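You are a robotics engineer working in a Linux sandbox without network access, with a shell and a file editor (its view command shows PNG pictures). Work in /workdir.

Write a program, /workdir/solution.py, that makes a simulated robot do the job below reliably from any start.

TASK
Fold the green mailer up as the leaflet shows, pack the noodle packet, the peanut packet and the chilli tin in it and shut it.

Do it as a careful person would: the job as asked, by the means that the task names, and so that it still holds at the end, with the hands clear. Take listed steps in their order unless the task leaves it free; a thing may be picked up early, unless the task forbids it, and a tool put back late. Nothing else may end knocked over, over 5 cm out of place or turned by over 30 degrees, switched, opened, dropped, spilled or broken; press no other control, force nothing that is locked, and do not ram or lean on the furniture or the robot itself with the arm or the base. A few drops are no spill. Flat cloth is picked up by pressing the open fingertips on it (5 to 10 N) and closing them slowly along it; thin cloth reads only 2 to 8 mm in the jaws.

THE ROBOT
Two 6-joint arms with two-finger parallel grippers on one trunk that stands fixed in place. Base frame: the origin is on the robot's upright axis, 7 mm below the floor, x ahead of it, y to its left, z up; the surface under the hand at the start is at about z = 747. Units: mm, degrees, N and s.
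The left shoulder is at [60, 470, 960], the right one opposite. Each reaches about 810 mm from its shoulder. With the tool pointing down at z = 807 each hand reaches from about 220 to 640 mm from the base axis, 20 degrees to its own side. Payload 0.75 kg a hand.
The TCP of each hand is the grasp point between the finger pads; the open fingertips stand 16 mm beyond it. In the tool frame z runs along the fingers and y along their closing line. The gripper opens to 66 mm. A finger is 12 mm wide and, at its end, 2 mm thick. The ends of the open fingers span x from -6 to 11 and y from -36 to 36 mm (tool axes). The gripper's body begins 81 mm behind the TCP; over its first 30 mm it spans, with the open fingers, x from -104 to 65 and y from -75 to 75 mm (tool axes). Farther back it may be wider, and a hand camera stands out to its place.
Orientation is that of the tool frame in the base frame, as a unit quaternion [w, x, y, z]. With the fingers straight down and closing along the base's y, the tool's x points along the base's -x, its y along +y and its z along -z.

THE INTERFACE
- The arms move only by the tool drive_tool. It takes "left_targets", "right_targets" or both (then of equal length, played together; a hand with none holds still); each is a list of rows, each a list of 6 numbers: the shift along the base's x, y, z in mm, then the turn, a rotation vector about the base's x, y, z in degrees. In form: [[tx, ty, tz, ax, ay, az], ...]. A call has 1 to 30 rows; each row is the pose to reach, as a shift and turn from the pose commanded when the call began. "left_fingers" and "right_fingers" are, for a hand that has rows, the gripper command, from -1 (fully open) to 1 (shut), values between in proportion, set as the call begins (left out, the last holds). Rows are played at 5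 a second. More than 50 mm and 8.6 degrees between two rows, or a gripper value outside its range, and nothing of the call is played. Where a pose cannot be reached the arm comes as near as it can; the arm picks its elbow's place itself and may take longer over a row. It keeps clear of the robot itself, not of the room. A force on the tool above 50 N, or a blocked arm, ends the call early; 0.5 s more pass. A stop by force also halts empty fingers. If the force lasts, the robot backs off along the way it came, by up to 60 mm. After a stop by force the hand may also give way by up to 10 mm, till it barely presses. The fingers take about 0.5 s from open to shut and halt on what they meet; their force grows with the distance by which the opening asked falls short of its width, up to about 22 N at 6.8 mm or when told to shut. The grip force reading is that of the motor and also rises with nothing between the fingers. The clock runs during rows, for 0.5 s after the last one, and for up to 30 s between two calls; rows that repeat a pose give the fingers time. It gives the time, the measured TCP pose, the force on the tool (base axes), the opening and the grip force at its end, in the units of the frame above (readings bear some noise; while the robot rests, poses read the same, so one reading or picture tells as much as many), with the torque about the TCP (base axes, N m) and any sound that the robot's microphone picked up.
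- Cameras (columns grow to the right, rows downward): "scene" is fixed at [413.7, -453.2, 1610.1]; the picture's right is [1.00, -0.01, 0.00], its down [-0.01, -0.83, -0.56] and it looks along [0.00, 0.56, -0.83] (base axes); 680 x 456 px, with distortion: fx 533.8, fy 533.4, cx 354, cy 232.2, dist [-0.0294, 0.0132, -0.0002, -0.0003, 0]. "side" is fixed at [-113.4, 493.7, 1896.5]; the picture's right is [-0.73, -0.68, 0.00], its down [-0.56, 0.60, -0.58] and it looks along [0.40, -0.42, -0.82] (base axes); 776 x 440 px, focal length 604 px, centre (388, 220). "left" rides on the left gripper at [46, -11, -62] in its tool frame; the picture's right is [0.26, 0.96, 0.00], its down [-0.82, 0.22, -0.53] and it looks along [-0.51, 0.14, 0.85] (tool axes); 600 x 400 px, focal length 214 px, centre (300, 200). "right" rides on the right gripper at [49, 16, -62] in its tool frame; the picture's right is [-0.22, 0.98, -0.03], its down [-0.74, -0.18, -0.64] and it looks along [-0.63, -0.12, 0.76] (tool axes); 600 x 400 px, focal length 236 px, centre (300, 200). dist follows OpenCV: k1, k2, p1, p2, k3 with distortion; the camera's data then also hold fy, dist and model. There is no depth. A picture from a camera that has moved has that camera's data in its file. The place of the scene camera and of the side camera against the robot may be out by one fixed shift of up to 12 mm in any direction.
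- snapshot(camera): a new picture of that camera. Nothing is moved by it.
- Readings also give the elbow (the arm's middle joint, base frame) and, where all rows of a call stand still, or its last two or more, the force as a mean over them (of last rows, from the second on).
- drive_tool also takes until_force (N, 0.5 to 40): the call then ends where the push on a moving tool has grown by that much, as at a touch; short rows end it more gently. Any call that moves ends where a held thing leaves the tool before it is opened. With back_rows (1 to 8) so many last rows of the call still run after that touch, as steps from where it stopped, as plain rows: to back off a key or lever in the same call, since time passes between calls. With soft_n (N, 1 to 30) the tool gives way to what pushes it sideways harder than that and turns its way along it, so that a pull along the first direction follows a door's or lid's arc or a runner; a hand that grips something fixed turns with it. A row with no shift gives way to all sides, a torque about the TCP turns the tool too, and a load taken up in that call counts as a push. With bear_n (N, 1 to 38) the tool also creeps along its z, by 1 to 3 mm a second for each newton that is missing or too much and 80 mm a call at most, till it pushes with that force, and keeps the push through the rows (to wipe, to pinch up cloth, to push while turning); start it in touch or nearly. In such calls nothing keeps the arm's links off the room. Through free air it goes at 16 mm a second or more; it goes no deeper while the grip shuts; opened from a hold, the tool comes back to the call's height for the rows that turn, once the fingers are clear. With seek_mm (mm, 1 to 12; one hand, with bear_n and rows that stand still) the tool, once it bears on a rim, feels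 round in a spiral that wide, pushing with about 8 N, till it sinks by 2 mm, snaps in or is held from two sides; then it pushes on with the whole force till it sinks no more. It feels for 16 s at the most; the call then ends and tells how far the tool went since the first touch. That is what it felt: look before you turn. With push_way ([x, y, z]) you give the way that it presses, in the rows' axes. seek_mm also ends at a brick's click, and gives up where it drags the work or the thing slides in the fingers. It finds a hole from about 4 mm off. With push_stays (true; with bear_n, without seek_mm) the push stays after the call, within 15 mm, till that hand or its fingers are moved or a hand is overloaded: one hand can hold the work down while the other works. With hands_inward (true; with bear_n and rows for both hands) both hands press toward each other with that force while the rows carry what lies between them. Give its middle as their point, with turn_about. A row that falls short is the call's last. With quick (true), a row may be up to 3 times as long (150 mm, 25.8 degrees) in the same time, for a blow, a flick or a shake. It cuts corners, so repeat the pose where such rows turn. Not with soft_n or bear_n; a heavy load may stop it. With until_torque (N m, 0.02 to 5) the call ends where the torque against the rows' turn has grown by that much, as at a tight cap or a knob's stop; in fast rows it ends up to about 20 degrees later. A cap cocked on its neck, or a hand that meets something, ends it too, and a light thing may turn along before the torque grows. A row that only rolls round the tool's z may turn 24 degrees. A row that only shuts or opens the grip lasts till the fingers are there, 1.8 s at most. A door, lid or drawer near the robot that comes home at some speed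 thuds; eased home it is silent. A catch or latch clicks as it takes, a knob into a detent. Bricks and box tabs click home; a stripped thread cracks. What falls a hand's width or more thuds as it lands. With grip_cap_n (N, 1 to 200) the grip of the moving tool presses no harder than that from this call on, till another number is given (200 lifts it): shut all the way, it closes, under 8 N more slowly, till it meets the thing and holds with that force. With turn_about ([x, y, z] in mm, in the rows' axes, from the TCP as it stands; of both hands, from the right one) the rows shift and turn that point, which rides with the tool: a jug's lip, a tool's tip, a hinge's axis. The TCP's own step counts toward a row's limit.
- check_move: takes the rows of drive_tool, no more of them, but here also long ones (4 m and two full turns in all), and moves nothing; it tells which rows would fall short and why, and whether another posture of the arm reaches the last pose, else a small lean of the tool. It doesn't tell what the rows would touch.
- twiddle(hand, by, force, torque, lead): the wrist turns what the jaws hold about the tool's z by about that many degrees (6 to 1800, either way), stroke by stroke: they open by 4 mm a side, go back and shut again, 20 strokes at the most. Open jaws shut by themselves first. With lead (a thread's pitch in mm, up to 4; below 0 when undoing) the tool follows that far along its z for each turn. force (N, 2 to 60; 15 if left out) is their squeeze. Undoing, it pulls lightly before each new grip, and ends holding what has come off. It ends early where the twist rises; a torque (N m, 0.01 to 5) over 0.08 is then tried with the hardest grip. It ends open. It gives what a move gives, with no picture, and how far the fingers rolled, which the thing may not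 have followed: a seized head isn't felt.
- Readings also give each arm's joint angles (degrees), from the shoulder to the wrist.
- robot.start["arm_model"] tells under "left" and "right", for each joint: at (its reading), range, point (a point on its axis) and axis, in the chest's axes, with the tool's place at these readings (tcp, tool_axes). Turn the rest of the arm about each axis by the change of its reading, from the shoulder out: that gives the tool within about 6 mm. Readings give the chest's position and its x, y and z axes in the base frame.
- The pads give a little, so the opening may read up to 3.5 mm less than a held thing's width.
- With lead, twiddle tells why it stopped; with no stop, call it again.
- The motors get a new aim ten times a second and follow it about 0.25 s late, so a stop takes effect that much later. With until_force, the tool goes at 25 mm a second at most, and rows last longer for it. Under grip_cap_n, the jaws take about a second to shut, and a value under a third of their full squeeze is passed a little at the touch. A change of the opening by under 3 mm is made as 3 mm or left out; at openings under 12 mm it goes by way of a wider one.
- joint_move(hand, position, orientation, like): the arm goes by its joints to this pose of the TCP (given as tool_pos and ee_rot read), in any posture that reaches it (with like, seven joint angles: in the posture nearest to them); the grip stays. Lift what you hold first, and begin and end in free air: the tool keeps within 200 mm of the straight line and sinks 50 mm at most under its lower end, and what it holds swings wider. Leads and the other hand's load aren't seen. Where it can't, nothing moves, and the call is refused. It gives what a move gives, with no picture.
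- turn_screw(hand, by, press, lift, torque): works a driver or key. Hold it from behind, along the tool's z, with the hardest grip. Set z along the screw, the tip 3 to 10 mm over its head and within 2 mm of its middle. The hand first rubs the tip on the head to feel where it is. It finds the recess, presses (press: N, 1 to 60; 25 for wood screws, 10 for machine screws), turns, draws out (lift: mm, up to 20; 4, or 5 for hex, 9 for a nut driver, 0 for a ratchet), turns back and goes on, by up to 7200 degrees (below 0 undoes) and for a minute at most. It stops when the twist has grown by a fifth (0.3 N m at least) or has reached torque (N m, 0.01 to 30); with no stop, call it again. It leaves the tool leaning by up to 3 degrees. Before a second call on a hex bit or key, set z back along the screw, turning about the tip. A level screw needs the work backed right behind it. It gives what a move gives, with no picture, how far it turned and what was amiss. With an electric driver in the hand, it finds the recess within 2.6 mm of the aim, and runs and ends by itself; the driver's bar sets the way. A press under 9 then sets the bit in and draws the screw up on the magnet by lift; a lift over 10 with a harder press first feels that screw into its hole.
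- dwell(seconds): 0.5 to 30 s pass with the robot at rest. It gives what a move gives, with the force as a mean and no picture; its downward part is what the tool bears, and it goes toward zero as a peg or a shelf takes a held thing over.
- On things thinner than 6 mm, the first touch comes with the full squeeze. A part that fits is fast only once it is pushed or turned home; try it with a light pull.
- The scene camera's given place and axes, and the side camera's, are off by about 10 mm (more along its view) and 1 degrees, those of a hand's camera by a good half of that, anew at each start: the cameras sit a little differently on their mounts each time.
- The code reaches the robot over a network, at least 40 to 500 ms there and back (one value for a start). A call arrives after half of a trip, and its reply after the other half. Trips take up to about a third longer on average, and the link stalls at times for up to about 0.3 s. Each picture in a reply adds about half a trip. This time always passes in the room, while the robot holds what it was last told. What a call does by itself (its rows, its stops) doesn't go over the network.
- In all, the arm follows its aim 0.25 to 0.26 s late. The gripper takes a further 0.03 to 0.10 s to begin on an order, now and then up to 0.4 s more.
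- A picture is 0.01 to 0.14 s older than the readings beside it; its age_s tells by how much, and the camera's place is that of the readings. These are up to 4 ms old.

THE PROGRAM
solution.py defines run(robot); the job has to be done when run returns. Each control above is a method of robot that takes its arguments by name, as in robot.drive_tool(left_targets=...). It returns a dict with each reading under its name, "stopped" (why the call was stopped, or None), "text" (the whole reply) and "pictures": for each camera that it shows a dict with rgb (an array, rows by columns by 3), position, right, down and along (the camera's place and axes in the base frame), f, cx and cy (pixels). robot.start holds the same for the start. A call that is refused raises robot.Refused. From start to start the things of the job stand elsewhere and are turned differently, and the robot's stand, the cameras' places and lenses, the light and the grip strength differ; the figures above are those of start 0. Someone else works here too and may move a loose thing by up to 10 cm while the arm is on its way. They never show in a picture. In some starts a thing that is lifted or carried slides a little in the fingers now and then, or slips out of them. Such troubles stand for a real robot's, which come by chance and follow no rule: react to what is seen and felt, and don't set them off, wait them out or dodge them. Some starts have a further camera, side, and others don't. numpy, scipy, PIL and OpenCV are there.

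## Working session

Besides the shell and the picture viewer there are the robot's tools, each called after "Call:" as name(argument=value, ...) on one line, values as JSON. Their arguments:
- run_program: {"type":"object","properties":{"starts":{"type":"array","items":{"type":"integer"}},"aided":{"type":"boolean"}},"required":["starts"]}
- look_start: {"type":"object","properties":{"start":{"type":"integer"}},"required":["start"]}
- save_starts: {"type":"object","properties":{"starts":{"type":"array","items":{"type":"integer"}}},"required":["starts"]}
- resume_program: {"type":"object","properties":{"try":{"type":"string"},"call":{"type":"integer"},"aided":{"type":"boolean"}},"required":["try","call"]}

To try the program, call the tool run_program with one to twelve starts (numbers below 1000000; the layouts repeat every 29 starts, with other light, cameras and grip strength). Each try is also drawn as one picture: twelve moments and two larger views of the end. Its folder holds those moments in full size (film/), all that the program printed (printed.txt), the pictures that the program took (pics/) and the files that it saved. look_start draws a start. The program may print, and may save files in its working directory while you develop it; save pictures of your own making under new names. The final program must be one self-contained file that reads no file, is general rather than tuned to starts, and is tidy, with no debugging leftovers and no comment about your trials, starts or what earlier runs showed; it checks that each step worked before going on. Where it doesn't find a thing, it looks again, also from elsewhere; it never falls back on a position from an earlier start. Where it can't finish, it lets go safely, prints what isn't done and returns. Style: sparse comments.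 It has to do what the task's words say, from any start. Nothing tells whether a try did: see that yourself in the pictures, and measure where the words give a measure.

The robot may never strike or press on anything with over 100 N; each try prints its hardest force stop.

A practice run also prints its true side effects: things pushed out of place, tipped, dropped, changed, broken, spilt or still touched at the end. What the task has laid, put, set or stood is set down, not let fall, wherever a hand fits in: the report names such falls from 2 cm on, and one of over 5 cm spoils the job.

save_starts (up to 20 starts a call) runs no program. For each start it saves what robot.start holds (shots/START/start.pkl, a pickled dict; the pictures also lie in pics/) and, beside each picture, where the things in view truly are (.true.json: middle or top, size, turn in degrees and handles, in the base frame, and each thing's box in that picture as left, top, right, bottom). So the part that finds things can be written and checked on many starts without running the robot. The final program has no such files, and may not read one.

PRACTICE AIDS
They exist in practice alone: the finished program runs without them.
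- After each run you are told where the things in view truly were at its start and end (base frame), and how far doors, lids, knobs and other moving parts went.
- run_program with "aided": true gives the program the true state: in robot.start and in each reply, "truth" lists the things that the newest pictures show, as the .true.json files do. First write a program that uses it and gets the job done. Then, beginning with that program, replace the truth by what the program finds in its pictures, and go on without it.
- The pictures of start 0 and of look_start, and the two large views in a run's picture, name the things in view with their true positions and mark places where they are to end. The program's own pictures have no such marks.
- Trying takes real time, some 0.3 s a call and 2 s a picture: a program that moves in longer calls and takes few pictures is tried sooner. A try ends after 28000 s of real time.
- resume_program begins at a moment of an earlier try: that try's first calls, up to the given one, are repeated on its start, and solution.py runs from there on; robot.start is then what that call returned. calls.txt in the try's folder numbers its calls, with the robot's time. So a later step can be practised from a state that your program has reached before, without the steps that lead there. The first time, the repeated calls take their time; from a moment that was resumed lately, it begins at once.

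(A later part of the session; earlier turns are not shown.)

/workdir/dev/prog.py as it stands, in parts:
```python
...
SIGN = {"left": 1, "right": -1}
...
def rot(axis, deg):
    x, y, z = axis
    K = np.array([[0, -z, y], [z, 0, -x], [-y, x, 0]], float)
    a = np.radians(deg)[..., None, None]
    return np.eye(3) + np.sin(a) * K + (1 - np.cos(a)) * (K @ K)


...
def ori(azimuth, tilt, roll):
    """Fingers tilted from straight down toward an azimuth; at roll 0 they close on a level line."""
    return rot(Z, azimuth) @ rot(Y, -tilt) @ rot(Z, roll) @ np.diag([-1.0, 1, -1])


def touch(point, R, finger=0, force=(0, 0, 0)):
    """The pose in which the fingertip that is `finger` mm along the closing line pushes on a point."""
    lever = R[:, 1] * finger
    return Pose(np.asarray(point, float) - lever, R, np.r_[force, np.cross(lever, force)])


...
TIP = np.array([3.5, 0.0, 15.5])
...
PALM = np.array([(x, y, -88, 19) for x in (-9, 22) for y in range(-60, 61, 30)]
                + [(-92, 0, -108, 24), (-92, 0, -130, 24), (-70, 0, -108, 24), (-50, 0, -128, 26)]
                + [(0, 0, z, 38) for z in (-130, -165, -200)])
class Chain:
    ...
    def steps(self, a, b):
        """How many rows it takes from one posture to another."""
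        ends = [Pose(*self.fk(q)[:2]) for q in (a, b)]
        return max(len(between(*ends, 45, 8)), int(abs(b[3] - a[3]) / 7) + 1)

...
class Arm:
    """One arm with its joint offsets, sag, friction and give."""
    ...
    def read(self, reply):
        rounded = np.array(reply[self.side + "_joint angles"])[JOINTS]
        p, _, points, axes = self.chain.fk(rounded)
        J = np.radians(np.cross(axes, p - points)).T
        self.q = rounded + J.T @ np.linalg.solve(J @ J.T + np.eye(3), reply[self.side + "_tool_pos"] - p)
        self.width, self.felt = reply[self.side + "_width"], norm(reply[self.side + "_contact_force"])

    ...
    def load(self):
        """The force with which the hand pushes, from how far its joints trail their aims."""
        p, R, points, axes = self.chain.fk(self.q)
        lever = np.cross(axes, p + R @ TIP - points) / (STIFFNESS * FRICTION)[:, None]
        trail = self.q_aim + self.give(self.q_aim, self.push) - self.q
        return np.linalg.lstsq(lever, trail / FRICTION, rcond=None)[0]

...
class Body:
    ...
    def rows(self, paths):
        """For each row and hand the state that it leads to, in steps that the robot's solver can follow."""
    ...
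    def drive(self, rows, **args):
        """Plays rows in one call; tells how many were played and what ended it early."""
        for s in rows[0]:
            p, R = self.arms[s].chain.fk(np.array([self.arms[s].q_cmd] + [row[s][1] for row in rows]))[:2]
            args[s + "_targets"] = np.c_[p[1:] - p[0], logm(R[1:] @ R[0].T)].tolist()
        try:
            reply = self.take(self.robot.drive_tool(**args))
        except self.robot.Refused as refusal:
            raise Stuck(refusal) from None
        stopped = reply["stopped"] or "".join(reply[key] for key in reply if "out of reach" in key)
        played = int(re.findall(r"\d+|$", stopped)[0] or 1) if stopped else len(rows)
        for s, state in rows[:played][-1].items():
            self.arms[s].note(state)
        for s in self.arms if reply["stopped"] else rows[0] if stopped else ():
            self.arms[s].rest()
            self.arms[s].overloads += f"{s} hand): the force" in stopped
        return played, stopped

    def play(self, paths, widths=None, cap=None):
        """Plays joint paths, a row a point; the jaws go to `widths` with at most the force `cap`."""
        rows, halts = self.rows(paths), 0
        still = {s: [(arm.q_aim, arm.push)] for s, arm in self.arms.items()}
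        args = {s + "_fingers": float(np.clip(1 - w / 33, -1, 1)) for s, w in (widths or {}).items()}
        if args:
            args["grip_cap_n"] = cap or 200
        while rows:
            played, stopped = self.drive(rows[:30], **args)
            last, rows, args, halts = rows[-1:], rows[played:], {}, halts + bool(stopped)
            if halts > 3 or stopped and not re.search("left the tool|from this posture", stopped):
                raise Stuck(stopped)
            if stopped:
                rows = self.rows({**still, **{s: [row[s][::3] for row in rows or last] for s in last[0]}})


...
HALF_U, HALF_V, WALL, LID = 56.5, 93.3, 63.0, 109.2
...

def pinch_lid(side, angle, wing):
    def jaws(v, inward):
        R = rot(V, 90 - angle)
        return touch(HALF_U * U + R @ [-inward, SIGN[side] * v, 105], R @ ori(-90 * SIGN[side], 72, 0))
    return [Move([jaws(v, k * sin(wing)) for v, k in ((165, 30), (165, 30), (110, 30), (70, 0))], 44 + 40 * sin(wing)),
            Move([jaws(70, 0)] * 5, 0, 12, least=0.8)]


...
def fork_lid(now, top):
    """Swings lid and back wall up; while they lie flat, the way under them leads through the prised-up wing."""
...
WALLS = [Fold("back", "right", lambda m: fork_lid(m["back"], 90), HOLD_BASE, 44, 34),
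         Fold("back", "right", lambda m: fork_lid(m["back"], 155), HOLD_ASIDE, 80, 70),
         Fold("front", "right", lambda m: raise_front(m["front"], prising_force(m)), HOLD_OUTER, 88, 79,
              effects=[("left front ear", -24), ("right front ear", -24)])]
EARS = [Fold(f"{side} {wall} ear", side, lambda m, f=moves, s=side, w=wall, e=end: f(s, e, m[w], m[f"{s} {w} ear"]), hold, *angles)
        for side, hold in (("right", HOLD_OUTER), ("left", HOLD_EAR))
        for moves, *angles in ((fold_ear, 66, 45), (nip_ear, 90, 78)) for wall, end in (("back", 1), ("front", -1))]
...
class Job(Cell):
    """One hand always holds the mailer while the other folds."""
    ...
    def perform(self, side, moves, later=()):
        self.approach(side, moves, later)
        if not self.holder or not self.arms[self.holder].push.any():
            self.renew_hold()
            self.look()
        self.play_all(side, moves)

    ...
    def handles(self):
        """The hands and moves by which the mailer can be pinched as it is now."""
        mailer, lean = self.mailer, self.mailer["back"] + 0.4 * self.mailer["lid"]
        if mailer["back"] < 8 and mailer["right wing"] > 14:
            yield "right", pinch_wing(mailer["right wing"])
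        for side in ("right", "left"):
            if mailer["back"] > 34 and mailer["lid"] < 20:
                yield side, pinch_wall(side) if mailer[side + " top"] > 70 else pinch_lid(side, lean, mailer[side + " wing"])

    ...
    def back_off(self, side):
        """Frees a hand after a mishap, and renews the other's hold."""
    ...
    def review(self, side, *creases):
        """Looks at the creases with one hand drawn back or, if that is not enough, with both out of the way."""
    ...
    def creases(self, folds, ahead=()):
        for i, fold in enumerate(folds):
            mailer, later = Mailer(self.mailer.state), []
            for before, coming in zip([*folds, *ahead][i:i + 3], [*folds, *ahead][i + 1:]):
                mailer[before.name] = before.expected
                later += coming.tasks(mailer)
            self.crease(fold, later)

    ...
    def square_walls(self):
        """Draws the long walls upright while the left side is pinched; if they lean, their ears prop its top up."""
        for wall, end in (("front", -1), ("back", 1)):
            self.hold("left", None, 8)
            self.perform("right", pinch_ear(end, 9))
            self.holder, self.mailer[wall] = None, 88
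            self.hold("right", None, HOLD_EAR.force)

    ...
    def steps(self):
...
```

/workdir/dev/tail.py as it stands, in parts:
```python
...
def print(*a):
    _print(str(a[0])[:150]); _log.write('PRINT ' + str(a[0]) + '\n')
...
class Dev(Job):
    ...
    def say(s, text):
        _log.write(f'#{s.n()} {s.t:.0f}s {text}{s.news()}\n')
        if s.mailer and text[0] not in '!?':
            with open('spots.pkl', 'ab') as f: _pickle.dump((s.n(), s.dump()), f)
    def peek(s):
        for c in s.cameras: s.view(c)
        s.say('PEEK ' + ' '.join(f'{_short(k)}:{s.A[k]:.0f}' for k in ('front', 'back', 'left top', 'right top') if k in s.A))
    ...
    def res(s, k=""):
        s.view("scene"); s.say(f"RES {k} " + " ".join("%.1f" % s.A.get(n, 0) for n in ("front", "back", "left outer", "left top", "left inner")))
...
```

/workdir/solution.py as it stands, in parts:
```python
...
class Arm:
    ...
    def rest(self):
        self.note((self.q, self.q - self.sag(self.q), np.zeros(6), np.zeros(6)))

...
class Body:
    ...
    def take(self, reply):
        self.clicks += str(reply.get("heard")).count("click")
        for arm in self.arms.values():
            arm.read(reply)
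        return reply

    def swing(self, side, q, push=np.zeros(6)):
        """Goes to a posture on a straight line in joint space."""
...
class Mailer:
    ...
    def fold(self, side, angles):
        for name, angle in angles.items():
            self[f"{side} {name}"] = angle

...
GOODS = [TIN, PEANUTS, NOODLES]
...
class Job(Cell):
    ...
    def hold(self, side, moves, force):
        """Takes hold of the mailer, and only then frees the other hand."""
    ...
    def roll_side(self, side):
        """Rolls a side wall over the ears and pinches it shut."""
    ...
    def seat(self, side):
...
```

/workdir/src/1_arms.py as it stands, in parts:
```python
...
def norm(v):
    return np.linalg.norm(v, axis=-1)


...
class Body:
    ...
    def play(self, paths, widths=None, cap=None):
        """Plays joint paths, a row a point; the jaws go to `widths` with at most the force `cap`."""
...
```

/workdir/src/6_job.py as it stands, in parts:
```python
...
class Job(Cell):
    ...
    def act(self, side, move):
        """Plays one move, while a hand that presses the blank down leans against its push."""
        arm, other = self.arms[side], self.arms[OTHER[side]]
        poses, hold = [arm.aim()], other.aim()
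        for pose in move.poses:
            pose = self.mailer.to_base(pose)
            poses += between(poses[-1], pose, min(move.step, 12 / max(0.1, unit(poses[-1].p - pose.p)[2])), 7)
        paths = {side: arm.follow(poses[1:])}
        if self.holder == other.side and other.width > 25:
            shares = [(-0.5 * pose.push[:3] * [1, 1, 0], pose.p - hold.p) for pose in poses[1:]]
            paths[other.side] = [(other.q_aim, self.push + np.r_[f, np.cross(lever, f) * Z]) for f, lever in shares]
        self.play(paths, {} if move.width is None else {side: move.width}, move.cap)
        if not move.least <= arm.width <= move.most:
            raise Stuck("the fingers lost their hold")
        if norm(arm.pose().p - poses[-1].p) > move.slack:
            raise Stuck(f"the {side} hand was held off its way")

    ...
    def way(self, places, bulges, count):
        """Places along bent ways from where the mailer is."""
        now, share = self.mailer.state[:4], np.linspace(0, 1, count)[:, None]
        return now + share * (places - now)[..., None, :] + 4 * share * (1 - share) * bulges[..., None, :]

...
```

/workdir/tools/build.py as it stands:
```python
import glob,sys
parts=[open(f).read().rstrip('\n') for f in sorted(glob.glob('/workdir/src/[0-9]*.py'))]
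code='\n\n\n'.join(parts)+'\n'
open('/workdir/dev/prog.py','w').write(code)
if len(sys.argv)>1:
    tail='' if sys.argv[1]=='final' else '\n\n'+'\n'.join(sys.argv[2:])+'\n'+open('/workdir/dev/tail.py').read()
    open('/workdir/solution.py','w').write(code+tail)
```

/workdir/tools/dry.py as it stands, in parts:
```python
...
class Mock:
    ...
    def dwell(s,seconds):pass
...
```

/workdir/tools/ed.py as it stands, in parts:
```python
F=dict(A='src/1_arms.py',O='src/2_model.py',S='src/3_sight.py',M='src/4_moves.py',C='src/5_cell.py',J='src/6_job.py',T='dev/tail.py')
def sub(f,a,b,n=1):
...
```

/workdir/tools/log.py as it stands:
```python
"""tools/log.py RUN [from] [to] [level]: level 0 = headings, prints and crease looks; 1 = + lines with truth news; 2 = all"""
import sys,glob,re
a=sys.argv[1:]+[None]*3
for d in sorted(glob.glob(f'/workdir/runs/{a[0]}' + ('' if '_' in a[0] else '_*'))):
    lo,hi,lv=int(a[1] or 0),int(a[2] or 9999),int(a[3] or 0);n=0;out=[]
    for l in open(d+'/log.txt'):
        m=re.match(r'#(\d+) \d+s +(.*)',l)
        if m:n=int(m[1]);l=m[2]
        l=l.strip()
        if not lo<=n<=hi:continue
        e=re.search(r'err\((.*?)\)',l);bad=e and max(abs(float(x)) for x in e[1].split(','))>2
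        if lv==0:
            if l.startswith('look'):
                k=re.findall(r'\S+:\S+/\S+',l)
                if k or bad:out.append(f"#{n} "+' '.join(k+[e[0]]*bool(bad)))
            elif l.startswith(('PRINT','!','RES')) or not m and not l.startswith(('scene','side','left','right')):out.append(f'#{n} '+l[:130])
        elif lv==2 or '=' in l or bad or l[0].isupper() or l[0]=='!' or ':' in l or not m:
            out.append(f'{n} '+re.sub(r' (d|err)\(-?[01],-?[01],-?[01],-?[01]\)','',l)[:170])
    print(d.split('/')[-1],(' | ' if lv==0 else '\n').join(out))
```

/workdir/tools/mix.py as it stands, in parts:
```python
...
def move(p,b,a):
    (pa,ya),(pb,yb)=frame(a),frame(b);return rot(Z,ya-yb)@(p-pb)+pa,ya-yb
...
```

Call:
resume_program(try="185_start221", call=148)

```text
start 221: the program ran to its end; ended at 244 s after 1 calls; force stops 0; side effects: kit box is still touched; kit box lid is still touched; kit box right dust is still touched; picture: runs/186_start221/film.png
truly, at the start (base frame, mm): green mailer middle [239.0, -179.0, 737.0], turned -102.0 degrees; noodle packet middle [289.0, 149.0, 753.0], turned 81.0 degrees; green mailer inside top [243.0, -180.0, 739.0], turned -102.0 degrees; peanut packet middle [394.0, 153.0, 752.0], turned -53.0 degrees; chilli tin middle [460.0, 112.0, 753.0], turned 160.0 degrees; small goods board middle [385.0, 134.0, 740.0], turned -99.0 degrees; green mailer left inner wall middle [278.0, 11.0, 737.0], turned to 0.0 degrees (shut 90.0, open 0.0); green mailer left wall top middle [271.0, -22.0, 737.0], turned to 0.0 degrees (shut 90.0, open 0.0); green mailer back wall middle [325.0, -197.0, 737.0], turned to -0.0 degrees (shut 90.0, open 0.0); green mailer lid middle [410.0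, -214.0, 737.0], turned to -0.0 degrees (shut 90.0, open 0.0); green mailer left outer wall middle [264.0, -56.0, 737.0], turned to -0.0 degrees (shut 90.0, open 0.0); green mailer left back ear middle [347.0, -84.0, 737.0], turned to 0.0 degrees (shut 90.0, open 0.0); green mailer right lid wing middle [389.0, -317.0, 737.0], turned to 0.0 degrees (shut 90.0, open 0.0); green mailer left lid wing middle [431.0, -111.0, 737.0], turned to 0.0 degrees (shut 90.0, open 0.0); green mailer right back ear middle [300.0, -309.0, 737.0], turned to 0.0 degrees (shut 90.0, open 0.0); green mailer tuck flap middle [491.0, -231.0, 737.0], turned to -0.0 degrees (shut 90.0, open 0.0)
truly, at the end (base frame, mm): green mailer middle [236.0, -137.0, 737.0], turned -127.0 degrees; noodle packet middle [289.0, 149.0, 753.0], turned 81.0 degrees; green mailer inside top [239.0, -139.0, 739.0], turned -127.0 degrees; peanut packet middle [394.0, 153.0, 752.0], turned -53.0 degrees; chilli tin middle [460.0, 112.0, 753.0], turned 160.0 degrees; green mailer right lid wing middle [252.0, -279.0, 848.0], turned to 23.3 degrees (shut 90.0, open 0.0); green mailer left outer wall middle [312.0, -37.0, 738.0], turned to 0.2 degrees (shut 90.0, open 0.0); green mailer right back ear middle [223.0, -271.0, 764.0], turned to 0.0 degrees (shut 90.0, open 0.0); green mailer lid middle [321.0, -201.0, 844.0], turned to 3.2 degrees (shut 90.0, open 0.0); green mailer left wall top middle [333.0, -9.0, 738.0], turned to 0.1 degrees (shut 90.0, open 0.0); green mailer left back ear middle [361.0, -87.0, 765.0], turned to 0.9 degrees (shut 90.0, open 0.0); green mailer left front ear middle [237.0, 7.0, 738.0], turned to 1.0 degrees (shut 90.0, open 0.0); green mailer back wall middle [293.0, -180.0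, 766.0], turned to 63.3 degrees (shut 90.0, open 0.0); green mailer front wall middle [166.0, -84.0, 738.0], turned to 0.1 degrees (shut 90.0, open 0.0); green mailer left inner wall middle [353.0, 18.0, 738.0], turned to 0.0 degrees (shut 90.0, open 0.0); green mailer right outer wall middle [161.0, -237.0, 738.0], turned to 0.0 degrees (shut 90.0, open 0.0)
truly, parts that move: green mailer left inner wall turns from 90 (shut) to 0 (open) degrees: 0 at the start, 0 to 0 on the way, 0 at the end; green mailer left wall top turns from 90 (shut) to 0 (open) degrees: 0 at the start, 0 to 0.1 on the way, 0.1 at the end; green mailer back wall turns from 90 (shut) to 0 (open) degrees: -0 at the start, -0.7 to 63.3 on the way, 63.3 at the end; green mailer lid turns from 90 (shut) to 0 (open) degrees: -0 at the start, -0.8 to 4.2 on the way, 3.2 at the end; green mailer left outer wall turns from 90 (shut) to 0 (open) degrees: -0 at the start, -0 to 0.7 on the way, 0.2 at the end; green mailer left back ear turns from 90 (shut) to 0 (open) degrees: 0 at the start, 0 to 1 on the way, 0.9 at the end; green mailer right lid wing turns from 90 (shut) to 0 (open) degrees: 0 at the start, 0 to 36.1 on the way, 23.3 at the end; green mailer left lid wing turns from 90 (shut) to 0 (open) degrees: 0 at the start, 0 to 0.6 on the way, 0.6 at the end
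["right hand out of reach, approached as far as the arm can: row 22 (row 22: the arm would meet the robot's body; short by 7.0 mm and 4.0 degrees)"]
[[281.5, -68.5, 756.4], [-3.4, 3.1, 27.6], [263.0, -250.4, 830.6]]
[[281.7, -68.4, 756.4], [-3.6, 3.0, 27.9], [262.9, -250.4, 830.6]]
```

```bash
cd /workdir && cp keep/final_b.py solution.py
```

```text
(no output)
```

```bash
cd /workdir && grep -h -o -E "\? [a-z ]*out of reach" runs/1[4-8]*/log.txt | sort | uniq -c; grep -h "out of reach" runs/1[4-8]*/log.txt | sed -E 's/.*\(row [0-9]+: //; s/[0-9.]+/N/g' | cut -c1-70 | sort | uniq -c
python3 - <<'E'
def sub(f,a,b):
    s=open(f).read(); assert s.count(a)==1,(f,a,s.count(a)); open(f,'w').write(s.replace(a,b))
sub('src/1_arms.py','''        stopped = reply["stopped"] or "".join(reply[key] for key in reply if "out of reach" in key)
''','''        short = {s: reply[key] for s in self.arms for key in reply if f"{s} hand out of reach" in key}
        stopped = reply["stopped"] or "".join(short.values())
''')
sub('src/1_arms.py','else rows[0] if stopped else ():','else short:')
sub('src/1_arms.py','''            played, stopped = self.drive(rows[:30], **args)
''','''            played, stopped = self.drive(rows[:30], **args)
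            if "robot's body" in stopped and played > 1:
                self.drive(rows[played - 2::-1])  # the way back is known to be free
''')
sub('src/4_moves.py','''def pinch_lid(side, angle, wing):
    def jaws(v, inward):
        R = rot(V, 90 - angle)
        return touch(HALF_U * U + R @ [-inward, SIGN[side] * v, 105], R @ ori(-90 * SIGN[side], 72, 0))
''','''def pinch_lid(side, angle, wing):
    """A lid that lies low is taken farther out, to keep the hand off the table."""
    def jaws(v, inward):
        R, low = rot(V, 90 - angle), max(0, 34 - angle)
        return touch(HALF_U * U + R @ [-inward, SIGN[side] * v, 105 + 4 * low], R @ ori(-90 * SIGN[side], 72 - low, 0))
''')
sub('src/6_job.py','if mailer["back"] > 34 and','if mailer["back"] > 25 and')
E
python3 tools/build.py; python3 - <<'E'
import sys,pickle,glob;sys.path.insert(0,'/workdir/dev')
from prog import *
st=pickle.load(open(sorted(glob.glob('/workdir/shots/5*/start.pkl'))[0],'rb'))
for side in SIGN:
  a=Arm(st,side)
  for ang in (25,28,31,34,40):
    p,R,_=pinch_lid(side,ang,23)[-1].poses[0]
    hand=np.vstack([PALM,[*a.lens-8*Z,25]]);m=p-R@TIP+hand[:,:3]@R.T
    print(side,ang,round((m[:,2]-hand[:,3]).min()),end='; ')
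E
cat > dev/opts.txt <<'E'
RESUME=('185_start221',1)
KEEP=0
def TRY(j):
    try: j.perform('right',fork_lid(j.mailer['back'],90))
    except Stuck as e: print(e); j.back_off('right')
    j.review('right','back')
    j.creases(WALLS[:2], WALLS[2:] + EARS)
    for name,step in j.steps()[2:5]: j.say('STEP '+name); step()
_sq=Job.square_walls
def _square(s):
    s.res('before'); _sq(s); s.res('after')
Job.square_walls=_square
E
python3 tools/build.py dev "$(cat dev/opts.txt)" && python3 -m py_compile solution.py && grep -c "^RESUME" solution.py
```

```text
     29 ? left hand out of reach
     54 ? right hand out of reach
     31 joint N at its end (N is at the shoulder); short by N mm and N degrees
      1 the arm can't take that pose from this posture; short by N mm and N de
      1 the arm would meet the other arm; short by N mm and N degrees)
      1 the arm would meet the other arm; short by N mm and N degrees) M=N,-N,
     26 the arm would meet the robot's body; short by N mm and N degrees)
     16 the arm would meet the robot's body; short by N mm and N degrees) / he
      4 the arm would meet the robot's body; short by N mm and N degrees) M=N,
      1 the arm would meet the robot's body; short by N mm and N degrees) back
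      1 the arm would meet the robot's body; short by N mm and N degrees) fron
      1 the arm would meet the robot's body; short by N mm and N degrees) lid=
left 25 -1; left 28 0; left 31 0; left 34 -2; left 40 12; right 25 -1; right 28 0; right 31 0; right 34 -2; right 40 12; 1
```

Call:
resume_program(try="185_start221", call=141, aided=true)

```text
start 221: the program ran to its end; ended at 642 s after 222 calls; force stops 0; side effects: goods board was pushed out of place; kit box is still touched; picture: runs/187_start221/film.png
truly, at the start (base frame, mm): green mailer middle [239.0, -179.0, 737.0], turned -102.0 degrees; noodle packet middle [289.0, 149.0, 753.0], turned 81.0 degrees; green mailer inside top [243.0, -180.0, 739.0], turned -102.0 degrees; peanut packet middle [394.0, 153.0, 752.0], turned -53.0 degrees; chilli tin middle [460.0, 112.0, 753.0], turned 160.0 degrees; small goods board middle [385.0, 134.0, 740.0], turned -99.0 degrees; green mailer left inner wall middle [278.0, 11.0, 737.0], turned to 0.0 degrees (shut 90.0, open 0.0); green mailer left wall top middle [271.0, -22.0, 737.0], turned to 0.0 degrees (shut 90.0, open 0.0); green mailer back wall middle [325.0, -197.0, 737.0], turned to -0.0 degrees (shut 90.0, open 0.0); green mailer lid middle [410.0, -214.0, 737.0], turned to -0.0 degrees (shut 90.0, open 0.0); green mailer left outer wall middle [264.0, -56.0, 737.0], turned to -0.0 degrees (shut 90.0, open 0.0); green mailer left back ear middle [347.0, -84.0, 737.0], turned to 0.0 degrees (shut 90.0, open 0.0); green mailer right lid wing middle [389.0, -317.0, 737.0], turned to 0.0 degrees (shut 90.0, open 0.0); green mailer left lid wing middle [431.0, -111.0, 737.0], turned to 0.0 degrees (shut 90.0, open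 0.0); green mailer right back ear middle [300.0, -309.0, 737.0], turned to 0.0 degrees (shut 90.0, open 0.0); green mailer tuck flap middle [491.0, -231.0, 737.0], turned to -0.0 degrees (shut 90.0, open 0.0)
truly, at the end (base frame, mm): green mailer middle [315.0, -68.0, 737.0], turned -88.0 degrees; noodle packet middle [311.0, 245.0, 753.0], turned 70.0 degrees; green mailer inside top [319.0, -68.0, 739.0], turned -88.0 degrees; peanut packet middle [414.0, 229.0, 752.0], turned -64.0 degrees; chilli tin middle [471.0, 175.0, 753.0], turned 148.0 degrees; green mailer left outer wall middle [311.0, 57.0, 738.0], turned to 0.0 degrees (shut 90.0, open 0.0); green mailer left front ear middle [225.0, 44.0, 738.0], turned to 0.7 degrees (shut 90.0, open 0.0); green mailer left wall top middle [310.0, 92.0, 738.0], turned to -0.1 degrees (shut 90.0, open 0.0); green mailer front wall middle [227.0, -71.0, 738.0], turned to 0.2 degrees (shut 90.0, open 0.0); green mailer left back ear middle [395.0, 49.0, 751.0], turned to 0.8 degrees (shut 90.0, open 0.0); green mailer left inner wall middle [309.0, 126.0, 738.0], turned to -0.0 degrees (shut 90.0, open 0.0); green mailer back wall middle [399.0, -66.0, 752.0], turned to 26.5 degrees (shut 90.0, open 0.0); green mailer left lid wing middle [475.0, 41.0, 789.0], turned to 1.2 degrees (shut 90.0, open 0.0); green mailer right front ear middle [231.0, -186.0, 738.0], turned to 0.2 degrees (shut 90.0, open 0.0); green mailer right outer wall middle [318.0, -193.0, 738.0], turned to 0.2 degrees (shut 90.0, open 0.0); green mailer lid middle [478.0, -64.0, 788.0], turned to -2.1 degrees (shut 90.0, open 0.0)
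truly, parts that move: green mailer left inner wall turns from 90 (shut) to 0 (open) degrees: 0 at the start, 0 to 0.1 on the way, -0 at the end; green mailer left wall top turns from 90 (shut) to 0 (open) degrees: 0 at the start, -0.1 to 0.1 on the way, -0.1 at the end; green mailer back wall turns from 90 (shut) to 0 (open) degrees: -0 at the start, -0.7 to 63.9 on the way, 26.5 at the end; green mailer lid turns from 90 (shut) to 0 (open) degrees: -0 at the start, -2.1 to 4.2 on the way, -2.1 at the end; green mailer left outer wall turns from 90 (shut) to 0 (open) degrees: -0 at the start, -0 to 0.7 on the way, 0 at the end; green mailer left back ear turns from 90 (shut) to 0 (open) degrees: 0 at the start, 0 to 1 on the way, 0.8 at the end; green mailer right lid wing turns from 90 (shut) to 0 (open) degrees: 0 at the start, -54.8 to 36.1 on the way, -35.5 at the end; green mailer left lid wing turns from 90 (shut) to 0 (open) degrees: 0 at the start, 0 to 1.3 on the way, 1.2 at the end
row 22 (row 22: the arm would meet the robot's body; short by 7.0 mm and 4.0 degrees)
folding the back: the fingers lost their hold
STUCK step 1: the back does not stay folded
marks 0:0 1:141 sim 642 real 821
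```

```bash
cd /workdir && cp keep/final_b.py solution.py; python3 tools/log.py 187_start221 140 195 1 | cut -c1-125; python3 tools/log.py 187_start221 195 999 0 | cut -c1-1800
```

```text
187_start221 141 RESUMED 185_start221 off 0.1
141 STEP 1 raising the back wall
148 ? right hand out of reach, approached as far as the arm can: row 22 (row 22: the arm would meet the robot's body; short b
149 ? right hand out of reach, approached as far as the arm can: row 1 (row 1: the arm would meet the robot's body; short by 
149 PRINT row 22 (row 22: the arm would meet the robot's body; short by 7.0 mm and 4.0 degrees)
150 ? right hand out of reach, approached as far as the arm can: row 2 (row 2: the arm would meet the robot's body; short by 
153 go1 r(92,14,287) e(0,-1,-0) L(1,4,-3) w66 M=275,-88,737,-31,0 back=36 lid=0 noodle=304,219,753,69,0 peanut=407,202,752,-6
157 look (277,-87,737,-30) d(23,61,0,-3) back:35/36
157 CREASE back
157 PLACE (283,-164,737,-16)
162 go5 r(135,-165,72) e(1,0,1) L(0,0,-3) w66 Rwing=-35
163 r(144,-73,64) e(3,-3,1) L(0,6,-1) w60 M=276,-84,737,-26,0 back=23 Rwing=-43 tuck=7 noodle=305,223,753,69,0 peanut=408,204
164 r(143,-69,62) e(2,1,-0) L(0,-1,-0) w0 back=27 Rwing=-36
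164 PRINT folding the back: the fingers lost their hold
172 look (279,-82,737,-26) d(2,5,0,5) back:16/27
172 PLACE (351,-172,737,-18)
179 look (278,-83,737,-26) back:22/27
189 r(138,-59,52) e(4,-2,-1) L(-4,-6,3) w66 M=283,-83,737,-22,0 back=21 Rwing=-52
191 r(22,-70,83) e(-6,-1,-3) L(-1,-3,-0) w66 back=27
192 r(110,-154,73) e(1,2,0) L(-3,-7,5) w66 Rwing=-36
187_start221 #197 back:21/27 | #203 back:23/27 | #209 back:24/27 | #220 back:20/27 | #245 back:23/27 | #269 back:20/27 | #275 back:23/27 | #292 back:20/27 | #298 back:24/27 | #316 back:22/27 | #340 back:23/27 | #363 back:25/26 | #363 PRINT STUCK step 1: the back does not stay folded | #363 PRINT marks 0:0 1:141 sim 642 real 821
```

```bash
cd /workdir && python3 - <<'E'
def sub(f,a,b):
    s=open(f).read(); assert s.count(a)==1,(f,a,s.count(a)); open(f,'w').write(s.replace(a,b))
sub('src/1_arms.py','''            if "robot's body" in stopped and played > 1:
                self.drive(rows[played - 2::-1])  # the way back is known to be free
''','')
sub('src/6_job.py','''        self.play(paths, {} if move.width is None else {side: move.width}, move.cap)
''','''        way = np.array([arm.q_aim] + [q for q, _ in paths[side]])
        try:
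            self.play(paths, {} if move.width is None else {side: move.width}, move.cap)
        except Stuck as stop:
            if "robot's body" in str(stop):
                # From there, only the way that the hand came is known to be free.
                self.play({side: [(q, np.zeros(6)) for q in way[max(0, norm(way - arm.q).argmin() - 1)::-1]]})
            raise
''')
sub('dev/opts.txt',"    j.creases(WALLS[:2]","    if j.A['right wing']<-10: return\n    j.creases(WALLS[:2]")
E
python3 tools/build.py dev "$(cat dev/opts.txt)" && python3 -m py_compile solution.py && grep -c "^RESUME" solution.py
```

```text
1
```

Call:
resume_program(try="185_start221", call=141, aided=true)

```text
start 221: the program ran to its end; ended at 1084 s after 466 calls; force stops 0; side effects: kit box left side is still touched; kit box left inner is still touched; picture: runs/188_start221/film.png
truly, at the start (base frame, mm): green mailer middle [239.0, -179.0, 737.0], turned -102.0 degrees; noodle packet middle [289.0, 149.0, 753.0], turned 81.0 degrees; green mailer inside top [243.0, -180.0, 739.0], turned -102.0 degrees; peanut packet middle [394.0, 153.0, 752.0], turned -53.0 degrees; chilli tin middle [460.0, 112.0, 753.0], turned 160.0 degrees; small goods board middle [385.0, 134.0, 740.0], turned -99.0 degrees; green mailer left inner wall middle [278.0, 11.0, 737.0], turned to 0.0 degrees (shut 90.0, open 0.0); green mailer left wall top middle [271.0, -22.0, 737.0], turned to 0.0 degrees (shut 90.0, open 0.0); green mailer back wall middle [325.0, -197.0, 737.0], turned to -0.0 degrees (shut 90.0, open 0.0); green mailer lid middle [410.0, -214.0, 737.0], turned to -0.0 degrees (shut 90.0, open 0.0); green mailer left outer wall middle [264.0, -56.0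, 737.0], turned to -0.0 degrees (shut 90.0, open 0.0); green mailer left back ear middle [347.0, -84.0, 737.0], turned to 0.0 degrees (shut 90.0, open 0.0); green mailer right lid wing middle [389.0, -317.0, 737.0], turned to 0.0 degrees (shut 90.0, open 0.0); green mailer left lid wing middle [431.0, -111.0, 737.0], turned to 0.0 degrees (shut 90.0, open 0.0); green mailer right back ear middle [300.0, -309.0, 737.0], turned to 0.0 degrees (shut 90.0, open 0.0); green mailer tuck flap middle [491.0, -231.0, 737.0], turned to -0.0 degrees (shut 90.0, open 0.0)
truly, at the end (base frame, mm): green mailer middle [362.0, -121.0, 737.0], turned -95.0 degrees; noodle packet middle [289.0, 149.0, 753.0], turned 81.0 degrees; green mailer inside top [366.0, -122.0, 739.0], turned -95.0 degrees; peanut packet middle [394.0, 153.0, 752.0], turned -53.0 degrees; chilli tin middle [460.0, 112.0, 753.0], turned 160.0 degrees; green mailer left inner wall middle [370.0, -35.0, 770.0], turned to 97.0 degrees (shut 90.0, open 0.0); green mailer left outer wall middle [371.0, -29.0, 769.0], turned to 90.4 degrees (shut 90.0, open 0.0); green mailer left wall top middle [371.0, -33.0, 801.0], turned to 83.4 degrees (shut 90.0, open 0.0); green mailer left front ear middle [338.0, -29.0, 769.0], turned to 90.0 degrees (shut 90.0, open 0.0); green mailer right front ear middle [322.0, -206.0, 769.0], turned to 93.7 degrees (shut 90.0, open 0.0); green mailer right lid wing middle [412.0, -232.0, 856.0], turned to 9.4 degrees (shut 90.0, open 0.0); green mailer right back ear middle [387.0, -212.0, 769.0], turned to 93.8 degrees (shut 90.0, open 0.0); green mailer left lid wing middle [435.0, -23.0, 856.0], turned to 0.5 degrees (shut 90.0, open 0.0); green mailer front wall middle [305.0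, -116.0, 769.0], turned to 87.8 degrees (shut 90.0, open 0.0); green mailer right outer wall middle [351.0, -246.0, 738.0], turned to 0.6 degrees (shut 90.0, open 0.0); green mailer back wall middle [420.0, -127.0, 769.0], turned to 87.0 degrees (shut 90.0, open 0.0)
truly, parts that move: green mailer left inner wall turns from 90 (shut) to 0 (open) degrees: 0 at the start, 0 to 116.1 on the way, 97 at the end; green mailer left wall top turns from 90 (shut) to 0 (open) degrees: 0 at the start, 0 to 94.5 on the way, 83.4 at the end; green mailer back wall turns from 90 (shut) to 0 (open) degrees: -0 at the start, -0 to 137.7 on the way, 87 at the end; green mailer lid turns from 90 (shut) to 0 (open) degrees: -0 at the start, -0.5 to 3.2 on the way, -0.4 at the end; green mailer left outer wall turns from 90 (shut) to 0 (open) degrees: -0 at the start, -0.1 to 91.3 on the way, 90.4 at the end; green mailer left back ear turns from 90 (shut) to 0 (open) degrees: 0 at the start, -5.1 to 172 on the way, 90 at the end; green mailer right lid wing turns from 90 (shut) to 0 (open) degrees: 0 at the start, -1.4 to 45.7 on the way, 9.4 at the end; green mailer left lid wing turns from 90 (shut) to 0 (open) degrees: 0 at the start, 0 to 0.6 on the way, 0.5 at the end
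row 22 (row 22: the arm would meet the robot's body; short by 7.0 mm and 4.0 degrees)
marks 0:0 1:141 2:607 sim 1083 real 1797
```

```bash
cd /workdir && cp keep/final_b.py solution.py; python3 tools/log.py 188_start221 140 195 1 | cut -c1-125; python3 tools/log.py 188_start221 195 999 0 | cut -c1-1800
```

```text
188_start221 141 RESUMED 185_start221 off 0.1
141 STEP 1 raising the back wall
148 ? right hand out of reach, approached as far as the arm can: row 22 (row 22: the arm would meet the robot's body; short b
149 r(123,-61,57) e(-7,-4,-1) L(2,9,-41) w66 back=22 lid=1 Rwing=46
149 PRINT row 22 (row 22: the arm would meet the robot's body; short by 7.0 mm and 4.0 degrees)
150 r(109,-101,88) e(-10,0,-0) L(4,8,-45) w66 back=30 Rwing=23
154 go3 r(-19,70,280) e(0,-1,-1) L(0,-3,3) w66 M=238,-137,737,-36,0 back=25
157 look (240,-137,737,-36) d(-13,11,0,-9) back:26/25
157 CREASE back
157 PLACE (286,-164,737,-16)
162 r(184,-70,59) e(0,0,-0) L(1,1,-1) w15 Rwing=20
163 l(-7,58,9) e(2,-2,3) L(-1,1,-0) w60 Rwing=7
166 PLACE (328,-163,737,-30)
168 r(185,-69,58) e(1,1,-0) L(-1,-1,-2) w2 M=277,-160,740,-38,2
170 look (279,-158,737,-38) d(2,2,0,-1) err(0,1,-3,-1)
172 r(183,-73,59) e(-2,-1,0) L(1,1,-1) w2 M=321,-167,739,-30,2
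174 look (323,-165,737,-30) d(-5,-2,0,1) err(0,2,-2,-0) back:23/26
178 l(-19,71,6) e(-1,0,-2) L(1,0,-17) w60 M=320,-167,737,-30,0
181 r(209,-155,96) e(-1,1,-0) L(0,-1,-0) w28 Rwing=16
190 r(27,-69,85) e(-1,-1,-1) L(-3,-1,0) w66 M=304,-151,737,-41,0 back=66 lid=3 Rwing=22
191 r(107,-157,71) e(-2,-1,-1) L(-2,-3,2) w66 back=32 lid=0
188_start221 #197 back:29/32 | #235 back:29/35 | #260 back:39/38 | #296 back:73/69 | #335 front:86/83 | #344 front:86/83 | #351 front:86/83 | #360 front:86/83 | #374 Rbe:72/67 front:86/83 | #391 front:88/83 | #400 front:86/83 | #413 Rfe:64/66 | #422 front:82/79 | #429 front:82/79 | #438 front:82/79 | #454 Rbe:99/94 front:82/79 | #466 Rfe:88/94 front:83/80 | #476 front:83/80 | #484 front:89/80 | #494 Lbe:74/69 front:92/80 | #501 front:84/80 | #509 Lfe:67/66 | #530 Lbe:97/91 | #539 Lfe:91/92 front:73/81 | #544 front:73/81 | #548 front:73/81 | #555 front:72/81 | #561 front:71/81 | #569 Louter:21/14 | #588 ! click, click  Linner=100 Ltop=80 | #607 PRINT marks 0:0 1:141 2:607 sim 1083 real 1797
```

```bash
cd /workdir && cat > dev/opts.txt <<'E'
RESUME=('188_start221',1)
KEEP=0
def TRY(j):
    j.take(j.robot.dwell(seconds=0.5)); j.holder=None
    for s,a in j.arms.items(): a.rest(); a.overloads=0
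    for s,a in j.arms.items(): j.swing(s,a.q)
    j.A={}; j.peek()
    j.mailer.state[:4]=j.M[:4]+j.bias
    for s in SIGN: j.mailer.fold(s,{'front ear':90,'back ear':90})
    for k,v in j.A.items(): j.mailer[k]=v
    for k in ['board']+[g.name for g in GOODS]: j.blocks[k]=j.blocks[k]._replace(middle=j.blocks[k].middle+(13,35,0))
    j.review('left','left outer','left top','left inner','left wing')
    j.clicks=0; j.roll_side('left'); j.square_walls(); j.seat('left'); j.hold('left',None,12); j.res('end')
_sq=Job.square_walls
def _square(s):
    s.res('before'); _sq(s); s.res('after')
Job.square_walls=_square
E
python3 tools/build.py dev "$(cat dev/opts.txt)" && python3 -m py_compile solution.py && grep -c "^RESUME" solution.py
```

```text
1
```

Call:
resume_program(try="182_start221", call=568, aided=true)

```text
start 221: the program ran to its end; ended at 1050 s after 84 calls; force stops 3, the hardest at 61 N; side effects: kit box left side is still touched; kit box left inner is still touched; kit box front is still touched; kit box flap is still touched; picture: runs/189_start221/film.png
truly, at the start (base frame, mm): green mailer middle [239.0, -179.0, 737.0], turned -102.0 degrees; noodle packet middle [289.0, 149.0, 753.0], turned 81.0 degrees; green mailer inside top [243.0, -180.0, 739.0], turned -102.0 degrees; peanut packet middle [394.0, 153.0, 752.0], turned -53.0 degrees; chilli tin middle [460.0, 112.0, 753.0], turned 160.0 degrees; small goods board middle [385.0, 134.0, 740.0], turned -99.0 degrees; green mailer left inner wall middle [278.0, 11.0, 737.0], turned to 0.0 degrees (shut 90.0, open 0.0); green mailer left wall top middle [271.0, -22.0, 737.0], turned to 0.0 degrees (shut 90.0, open 0.0); green mailer back wall middle [325.0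, -197.0, 737.0], turned to -0.0 degrees (shut 90.0, open 0.0); green mailer lid middle [410.0, -214.0, 737.0], turned to -0.0 degrees (shut 90.0, open 0.0); green mailer left outer wall middle [264.0, -56.0, 737.0], turned to -0.0 degrees (shut 90.0, open 0.0); green mailer left back ear middle [347.0, -84.0, 737.0], turned to 0.0 degrees (shut 90.0, open 0.0); green mailer right lid wing middle [389.0, -317.0, 737.0], turned to 0.0 degrees (shut 90.0, open 0.0); green mailer left lid wing middle [431.0, -111.0, 737.0], turned to 0.0 degrees (shut 90.0, open 0.0); green mailer right back ear middle [300.0, -309.0, 737.0], turned to 0.0 degrees (shut 90.0, open 0.0); green mailer tuck flap middle [491.0, -231.0, 737.0], turned to -0.0 degrees (shut 90.0, open 0.0)
truly, at the end (base frame, mm): green mailer middle [333.0, -131.0, 750.0], turned -97.0 degrees; noodle packet middle [307.0, 205.0, 753.0], turned 71.0 degrees; green mailer inside top [337.0, -131.0, 752.0], turned -97.0 degrees; peanut packet middle [410.0, 189.0, 752.0], turned -64.0 degrees; chilli tin middle [468.0, 137.0, 753.0], turned 149.0 degrees; green mailer left wall top middle [345.0, -36.0, 804.0], turned to 77.2 degrees (shut 90.0, open 0.0); green mailer left inner wall middle [344.0, -42.0, 774.0], turned to 103.1 degrees (shut 90.0, open 0.0); green mailer left outer wall middle [345.0, -35.0, 772.0], turned to 90.4 degrees (shut 90.0, open 0.0); green mailer right front ear middle [290.0, -213.0, 791.0], turned to 88.3 degrees (shut 90.0, open 0.0); green mailer right outer wall middle [318.0, -254.0, 762.0], turned to -2.0 degrees (shut 90.0, open 0.0); green mailer left front ear middle [312.0, -35.0, 772.0], turned to 90.0 degrees (shut 90.0, open 0.0); green mailer right back ear middle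 [357.0, -220.0, 791.0], turned to 91.1 degrees (shut 90.0, open 0.0); green mailer right wall top middle [314.0, -289.0, 765.0], turned to 0.0 degrees (shut 90.0, open 0.0); green mailer right inner wall middle [310.0, -322.0, 767.0], turned to 0.1 degrees (shut 90.0, open 0.0); green mailer left lid wing middle [425.0, -25.0, 854.0], turned to -14.4 degrees (shut 90.0, open 0.0); green mailer front wall middle [276.0, -120.0, 781.0], turned to 87.3 degrees (shut 90.0, open 0.0)
truly, parts that move: green mailer left inner wall turns from 90 (shut) to 0 (open) degrees: 0 at the start, 0 to 121.5 on the way, 103.1 at the end; green mailer left wall top turns from 90 (shut) to 0 (open) degrees: 0 at the start, 0 to 80.2 on the way, 77.2 at the end; green mailer back wall turns from 90 (shut) to 0 (open) degrees: -0 at the start, -0.1 to 140.1 on the way, 91 at the end; green mailer lid turns from 90 (shut) to 0 (open) degrees: -0 at the start, -0.6 to 15.1 on the way, 2.6 at the end; green mailer left outer wall turns from 90 (shut) to 0 (open) degrees: -0 at the start, -0.1 to 92.4 on the way, 90.4 at the end; green mailer left back ear turns from 90 (shut) to 0 (open) degrees: 0 at the start, -6.2 to 172 on the way, 89.9 at the end; green mailer right lid wing turns from 90 (shut) to 0 (open) degrees: 0 at the start, -6.3 to 45.3 on the way, 3.8 at the end; green mailer left lid wing turns from 90 (shut) to 0 (open) degrees: 0 at the start, -37.6 to 4.6 on the way, -14.4 at the end
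STUCK step 1: stopped in row 7 (right hand): the force on the tool passed its limit at 50 N (the readings are from after the stop); the commanded pose
marks 0:0 1:539 sim 1050 real 276
```

```bash
cd /workdir && cp keep/final_b.py solution.py; python3 tools/log.py 189_start221 0 9999 2 | cut -c1-125 | tail -62
```

```text
551 look (349,-110,737,-2) Louter:51/52 Ltop:49/43 Linner:65/69 Lwing:-15/-14 front:73/82
555 look (349,-110,737,-2) front:73/82
558 go3 r(8,-91,83) e(-1,-1,-2) L(0,0,2) w28 back=78
561 look (349,-110,737,-2) front:73/82 back:81/78
562 r(9,-90,6) e(0,0,-0) L(-2,-2,1) w36
563 r(10,-88,5) e(1,2,0) L(-1,-1,0) w2
564 r(11,-89,4) e(0,0,-1) L(-1,-1,-17) w2
565 r(11,-89,4) e(0,0,-0) L(0,0,-26) w2 F32
568 look (350,-110,737,-1) front:73/82
568 PLACE (350,-110,737,-1)
569 go1 l(7,158,93) e(0,1,-0) L(0,0,0) w56
570 l(7,133,65) e(0,1,2) L(6,-9,-7) w66
571 l(12,73,53) e(6,4,0) L(-4,4,2) w66 Louter=91
572 l(10,74,42) e(3,3,-1) L(-4,5,3) w63 Louter=82
573 l(10,74,38) e(3,2,1) L(-36,55,20) w53 M=349,-111,737,-2,0 Ltop=47 Linner=76 Louter=86
574 l(4,78,28) e(1,2,-2) L(-4,6,2) w41 Ltop=54 Linner=88 Lfe=90 Louter=88 Lbe=89
575 l(1,81,24) e(-1,1,-2) L(-2,4,3) w31 Ltop=58 Linner=96
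576 l(1,83,24) e(0,-1,0) L(-2,4,1) w22 Linner=104 Louter=90 Lbe=92
577 l(-3,86,25) e(0,-4,5) L(-3,5,4) w22 Linner=108
578 l(-2,88,25) e(1,-2,5) L(-2,3,-2) w8 M=350,-113,737,-2,0 Linner=122 back=81
579 RES before 82.1 80.6 90.4 58.0 121.5
580 l(-2,89,25) e(0,0,-0) L(0,0,-8) w8
581 r(10,-90,5) e(0,1,0) L(2,1,-3) w2
582 r(-20,-115,85) e(-1,2,0) L(3,1,-6) w28
584 look (352,-111,737,-1) d(2,-1,0,-0) front:86/82 back:86/81
587 go3 r(-9,-91,85) e(0,-1,-0) L(0,0,0) w28 Linner=120
588 r(-9,-90,14) e(0,0,-0) L(-1,-1,4) w36
589 r(-6,-89,9) e(3,1,4) L(1,2,-9) w2 M=351,-111,737,-1,0 Ltop=61 front=87
590 r(-6,-92,5) e(0,-3,-4) L(-3,-2,-7) w2 Rfe=88 front=91
591 r(-6,-91,5) e(0,1,-0) L(-1,-1,-21) w2
593 look (353,-110,737,-2) front:88/91 back:86/81
594 l(-5,90,25) e(0,0,0) L(-1,2,-7) w8
595 r(-6,-91,5) e(0,1,0) L(-1,-1,2) w2
596 r(-22,-117,91) e(-1,1,1) L(3,2,-3) w28
598 look (354,-110,737,-1) front:88/91 back:86/82
599 go1 r(9,-91,84) e(0,-1,-1) L(0,0,5) w28 lid=3
600 r(8,-90,13) e(-1,0,-1) L(-1,-1,6) w36
601 r(11,-86,10) e(2,4,5) L(-3,-3,-8) w2 M=353,-111,737,-1,0 Rfe=93 back=85
602 r(9,-88,5) e(-2,-2,-5) L(-4,-3,-8) w2 back=91
603 r(9,-89,4) e(0,0,-0) L(1,1,-27) w2 F32
605 look (355,-109,737,-1) front:88/91 back:88/91
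606 RES after 91.3 91.1 90.4 61.4 118.3
607 l(-3,89,24) e(0,-1,4) L(1,-2,-15) w10
608 l(-2,91,23) e(1,0,3) L(2,-3,-14) w9 Ltop=73 Linner=107
609 l(-2,89,22) e(1,-1,2) L(0,0,-18) w10
610 ! click, click  Ltop=80 Linner=101
610 l(-1,91,20) e(2,0,0) L(0,0,-17) w9
611 l(-2,90,22) e(0,-1,2) L(2,-3,-4) w9
612 l(-2,89,23) e(0,-1,1) L(0,0,0) w26
614 look (356,-109,737,-2) front:88/91 back:88/91
615 l(-4,91,86) e(-1,0,0) L(-1,1,2) w26
616 l(-2,91,88) e(1,0,2) L(0,0,-1) w0
617 l(-3,91,85) e(0,0,-1) L(-2,3,1) w0
618 l(-4,91,86) e(-1,0,-0) L(0,0,1) w26
619 l(0,87,38) e(3,-4,11) L(-1,1,-4) w26
620 l(0,89,39) e(3,-2,12) L(0,0,-6) w9 M=355,-111,737,-2,0
621 l(2,88,39) e(2,0,0) L(-4,6,-13) w9
622 r(7,-91,4) e(0,0,0) L(3,2,-0) w2
623 !  stopped in row 7 (right hand): the force on the tool passed its limit at 50 N (the readings are from after the stop); 
623 r(-33,-118,30) e(0,0,0) L(0,0,0) w28
623 PRINT STUCK step 1: stopped in row 7 (right hand): the force on the tool passed its limit at 50 N (the readings are from 
623 PRINT marks 0:0 1:539 sim 1050 real 276
```

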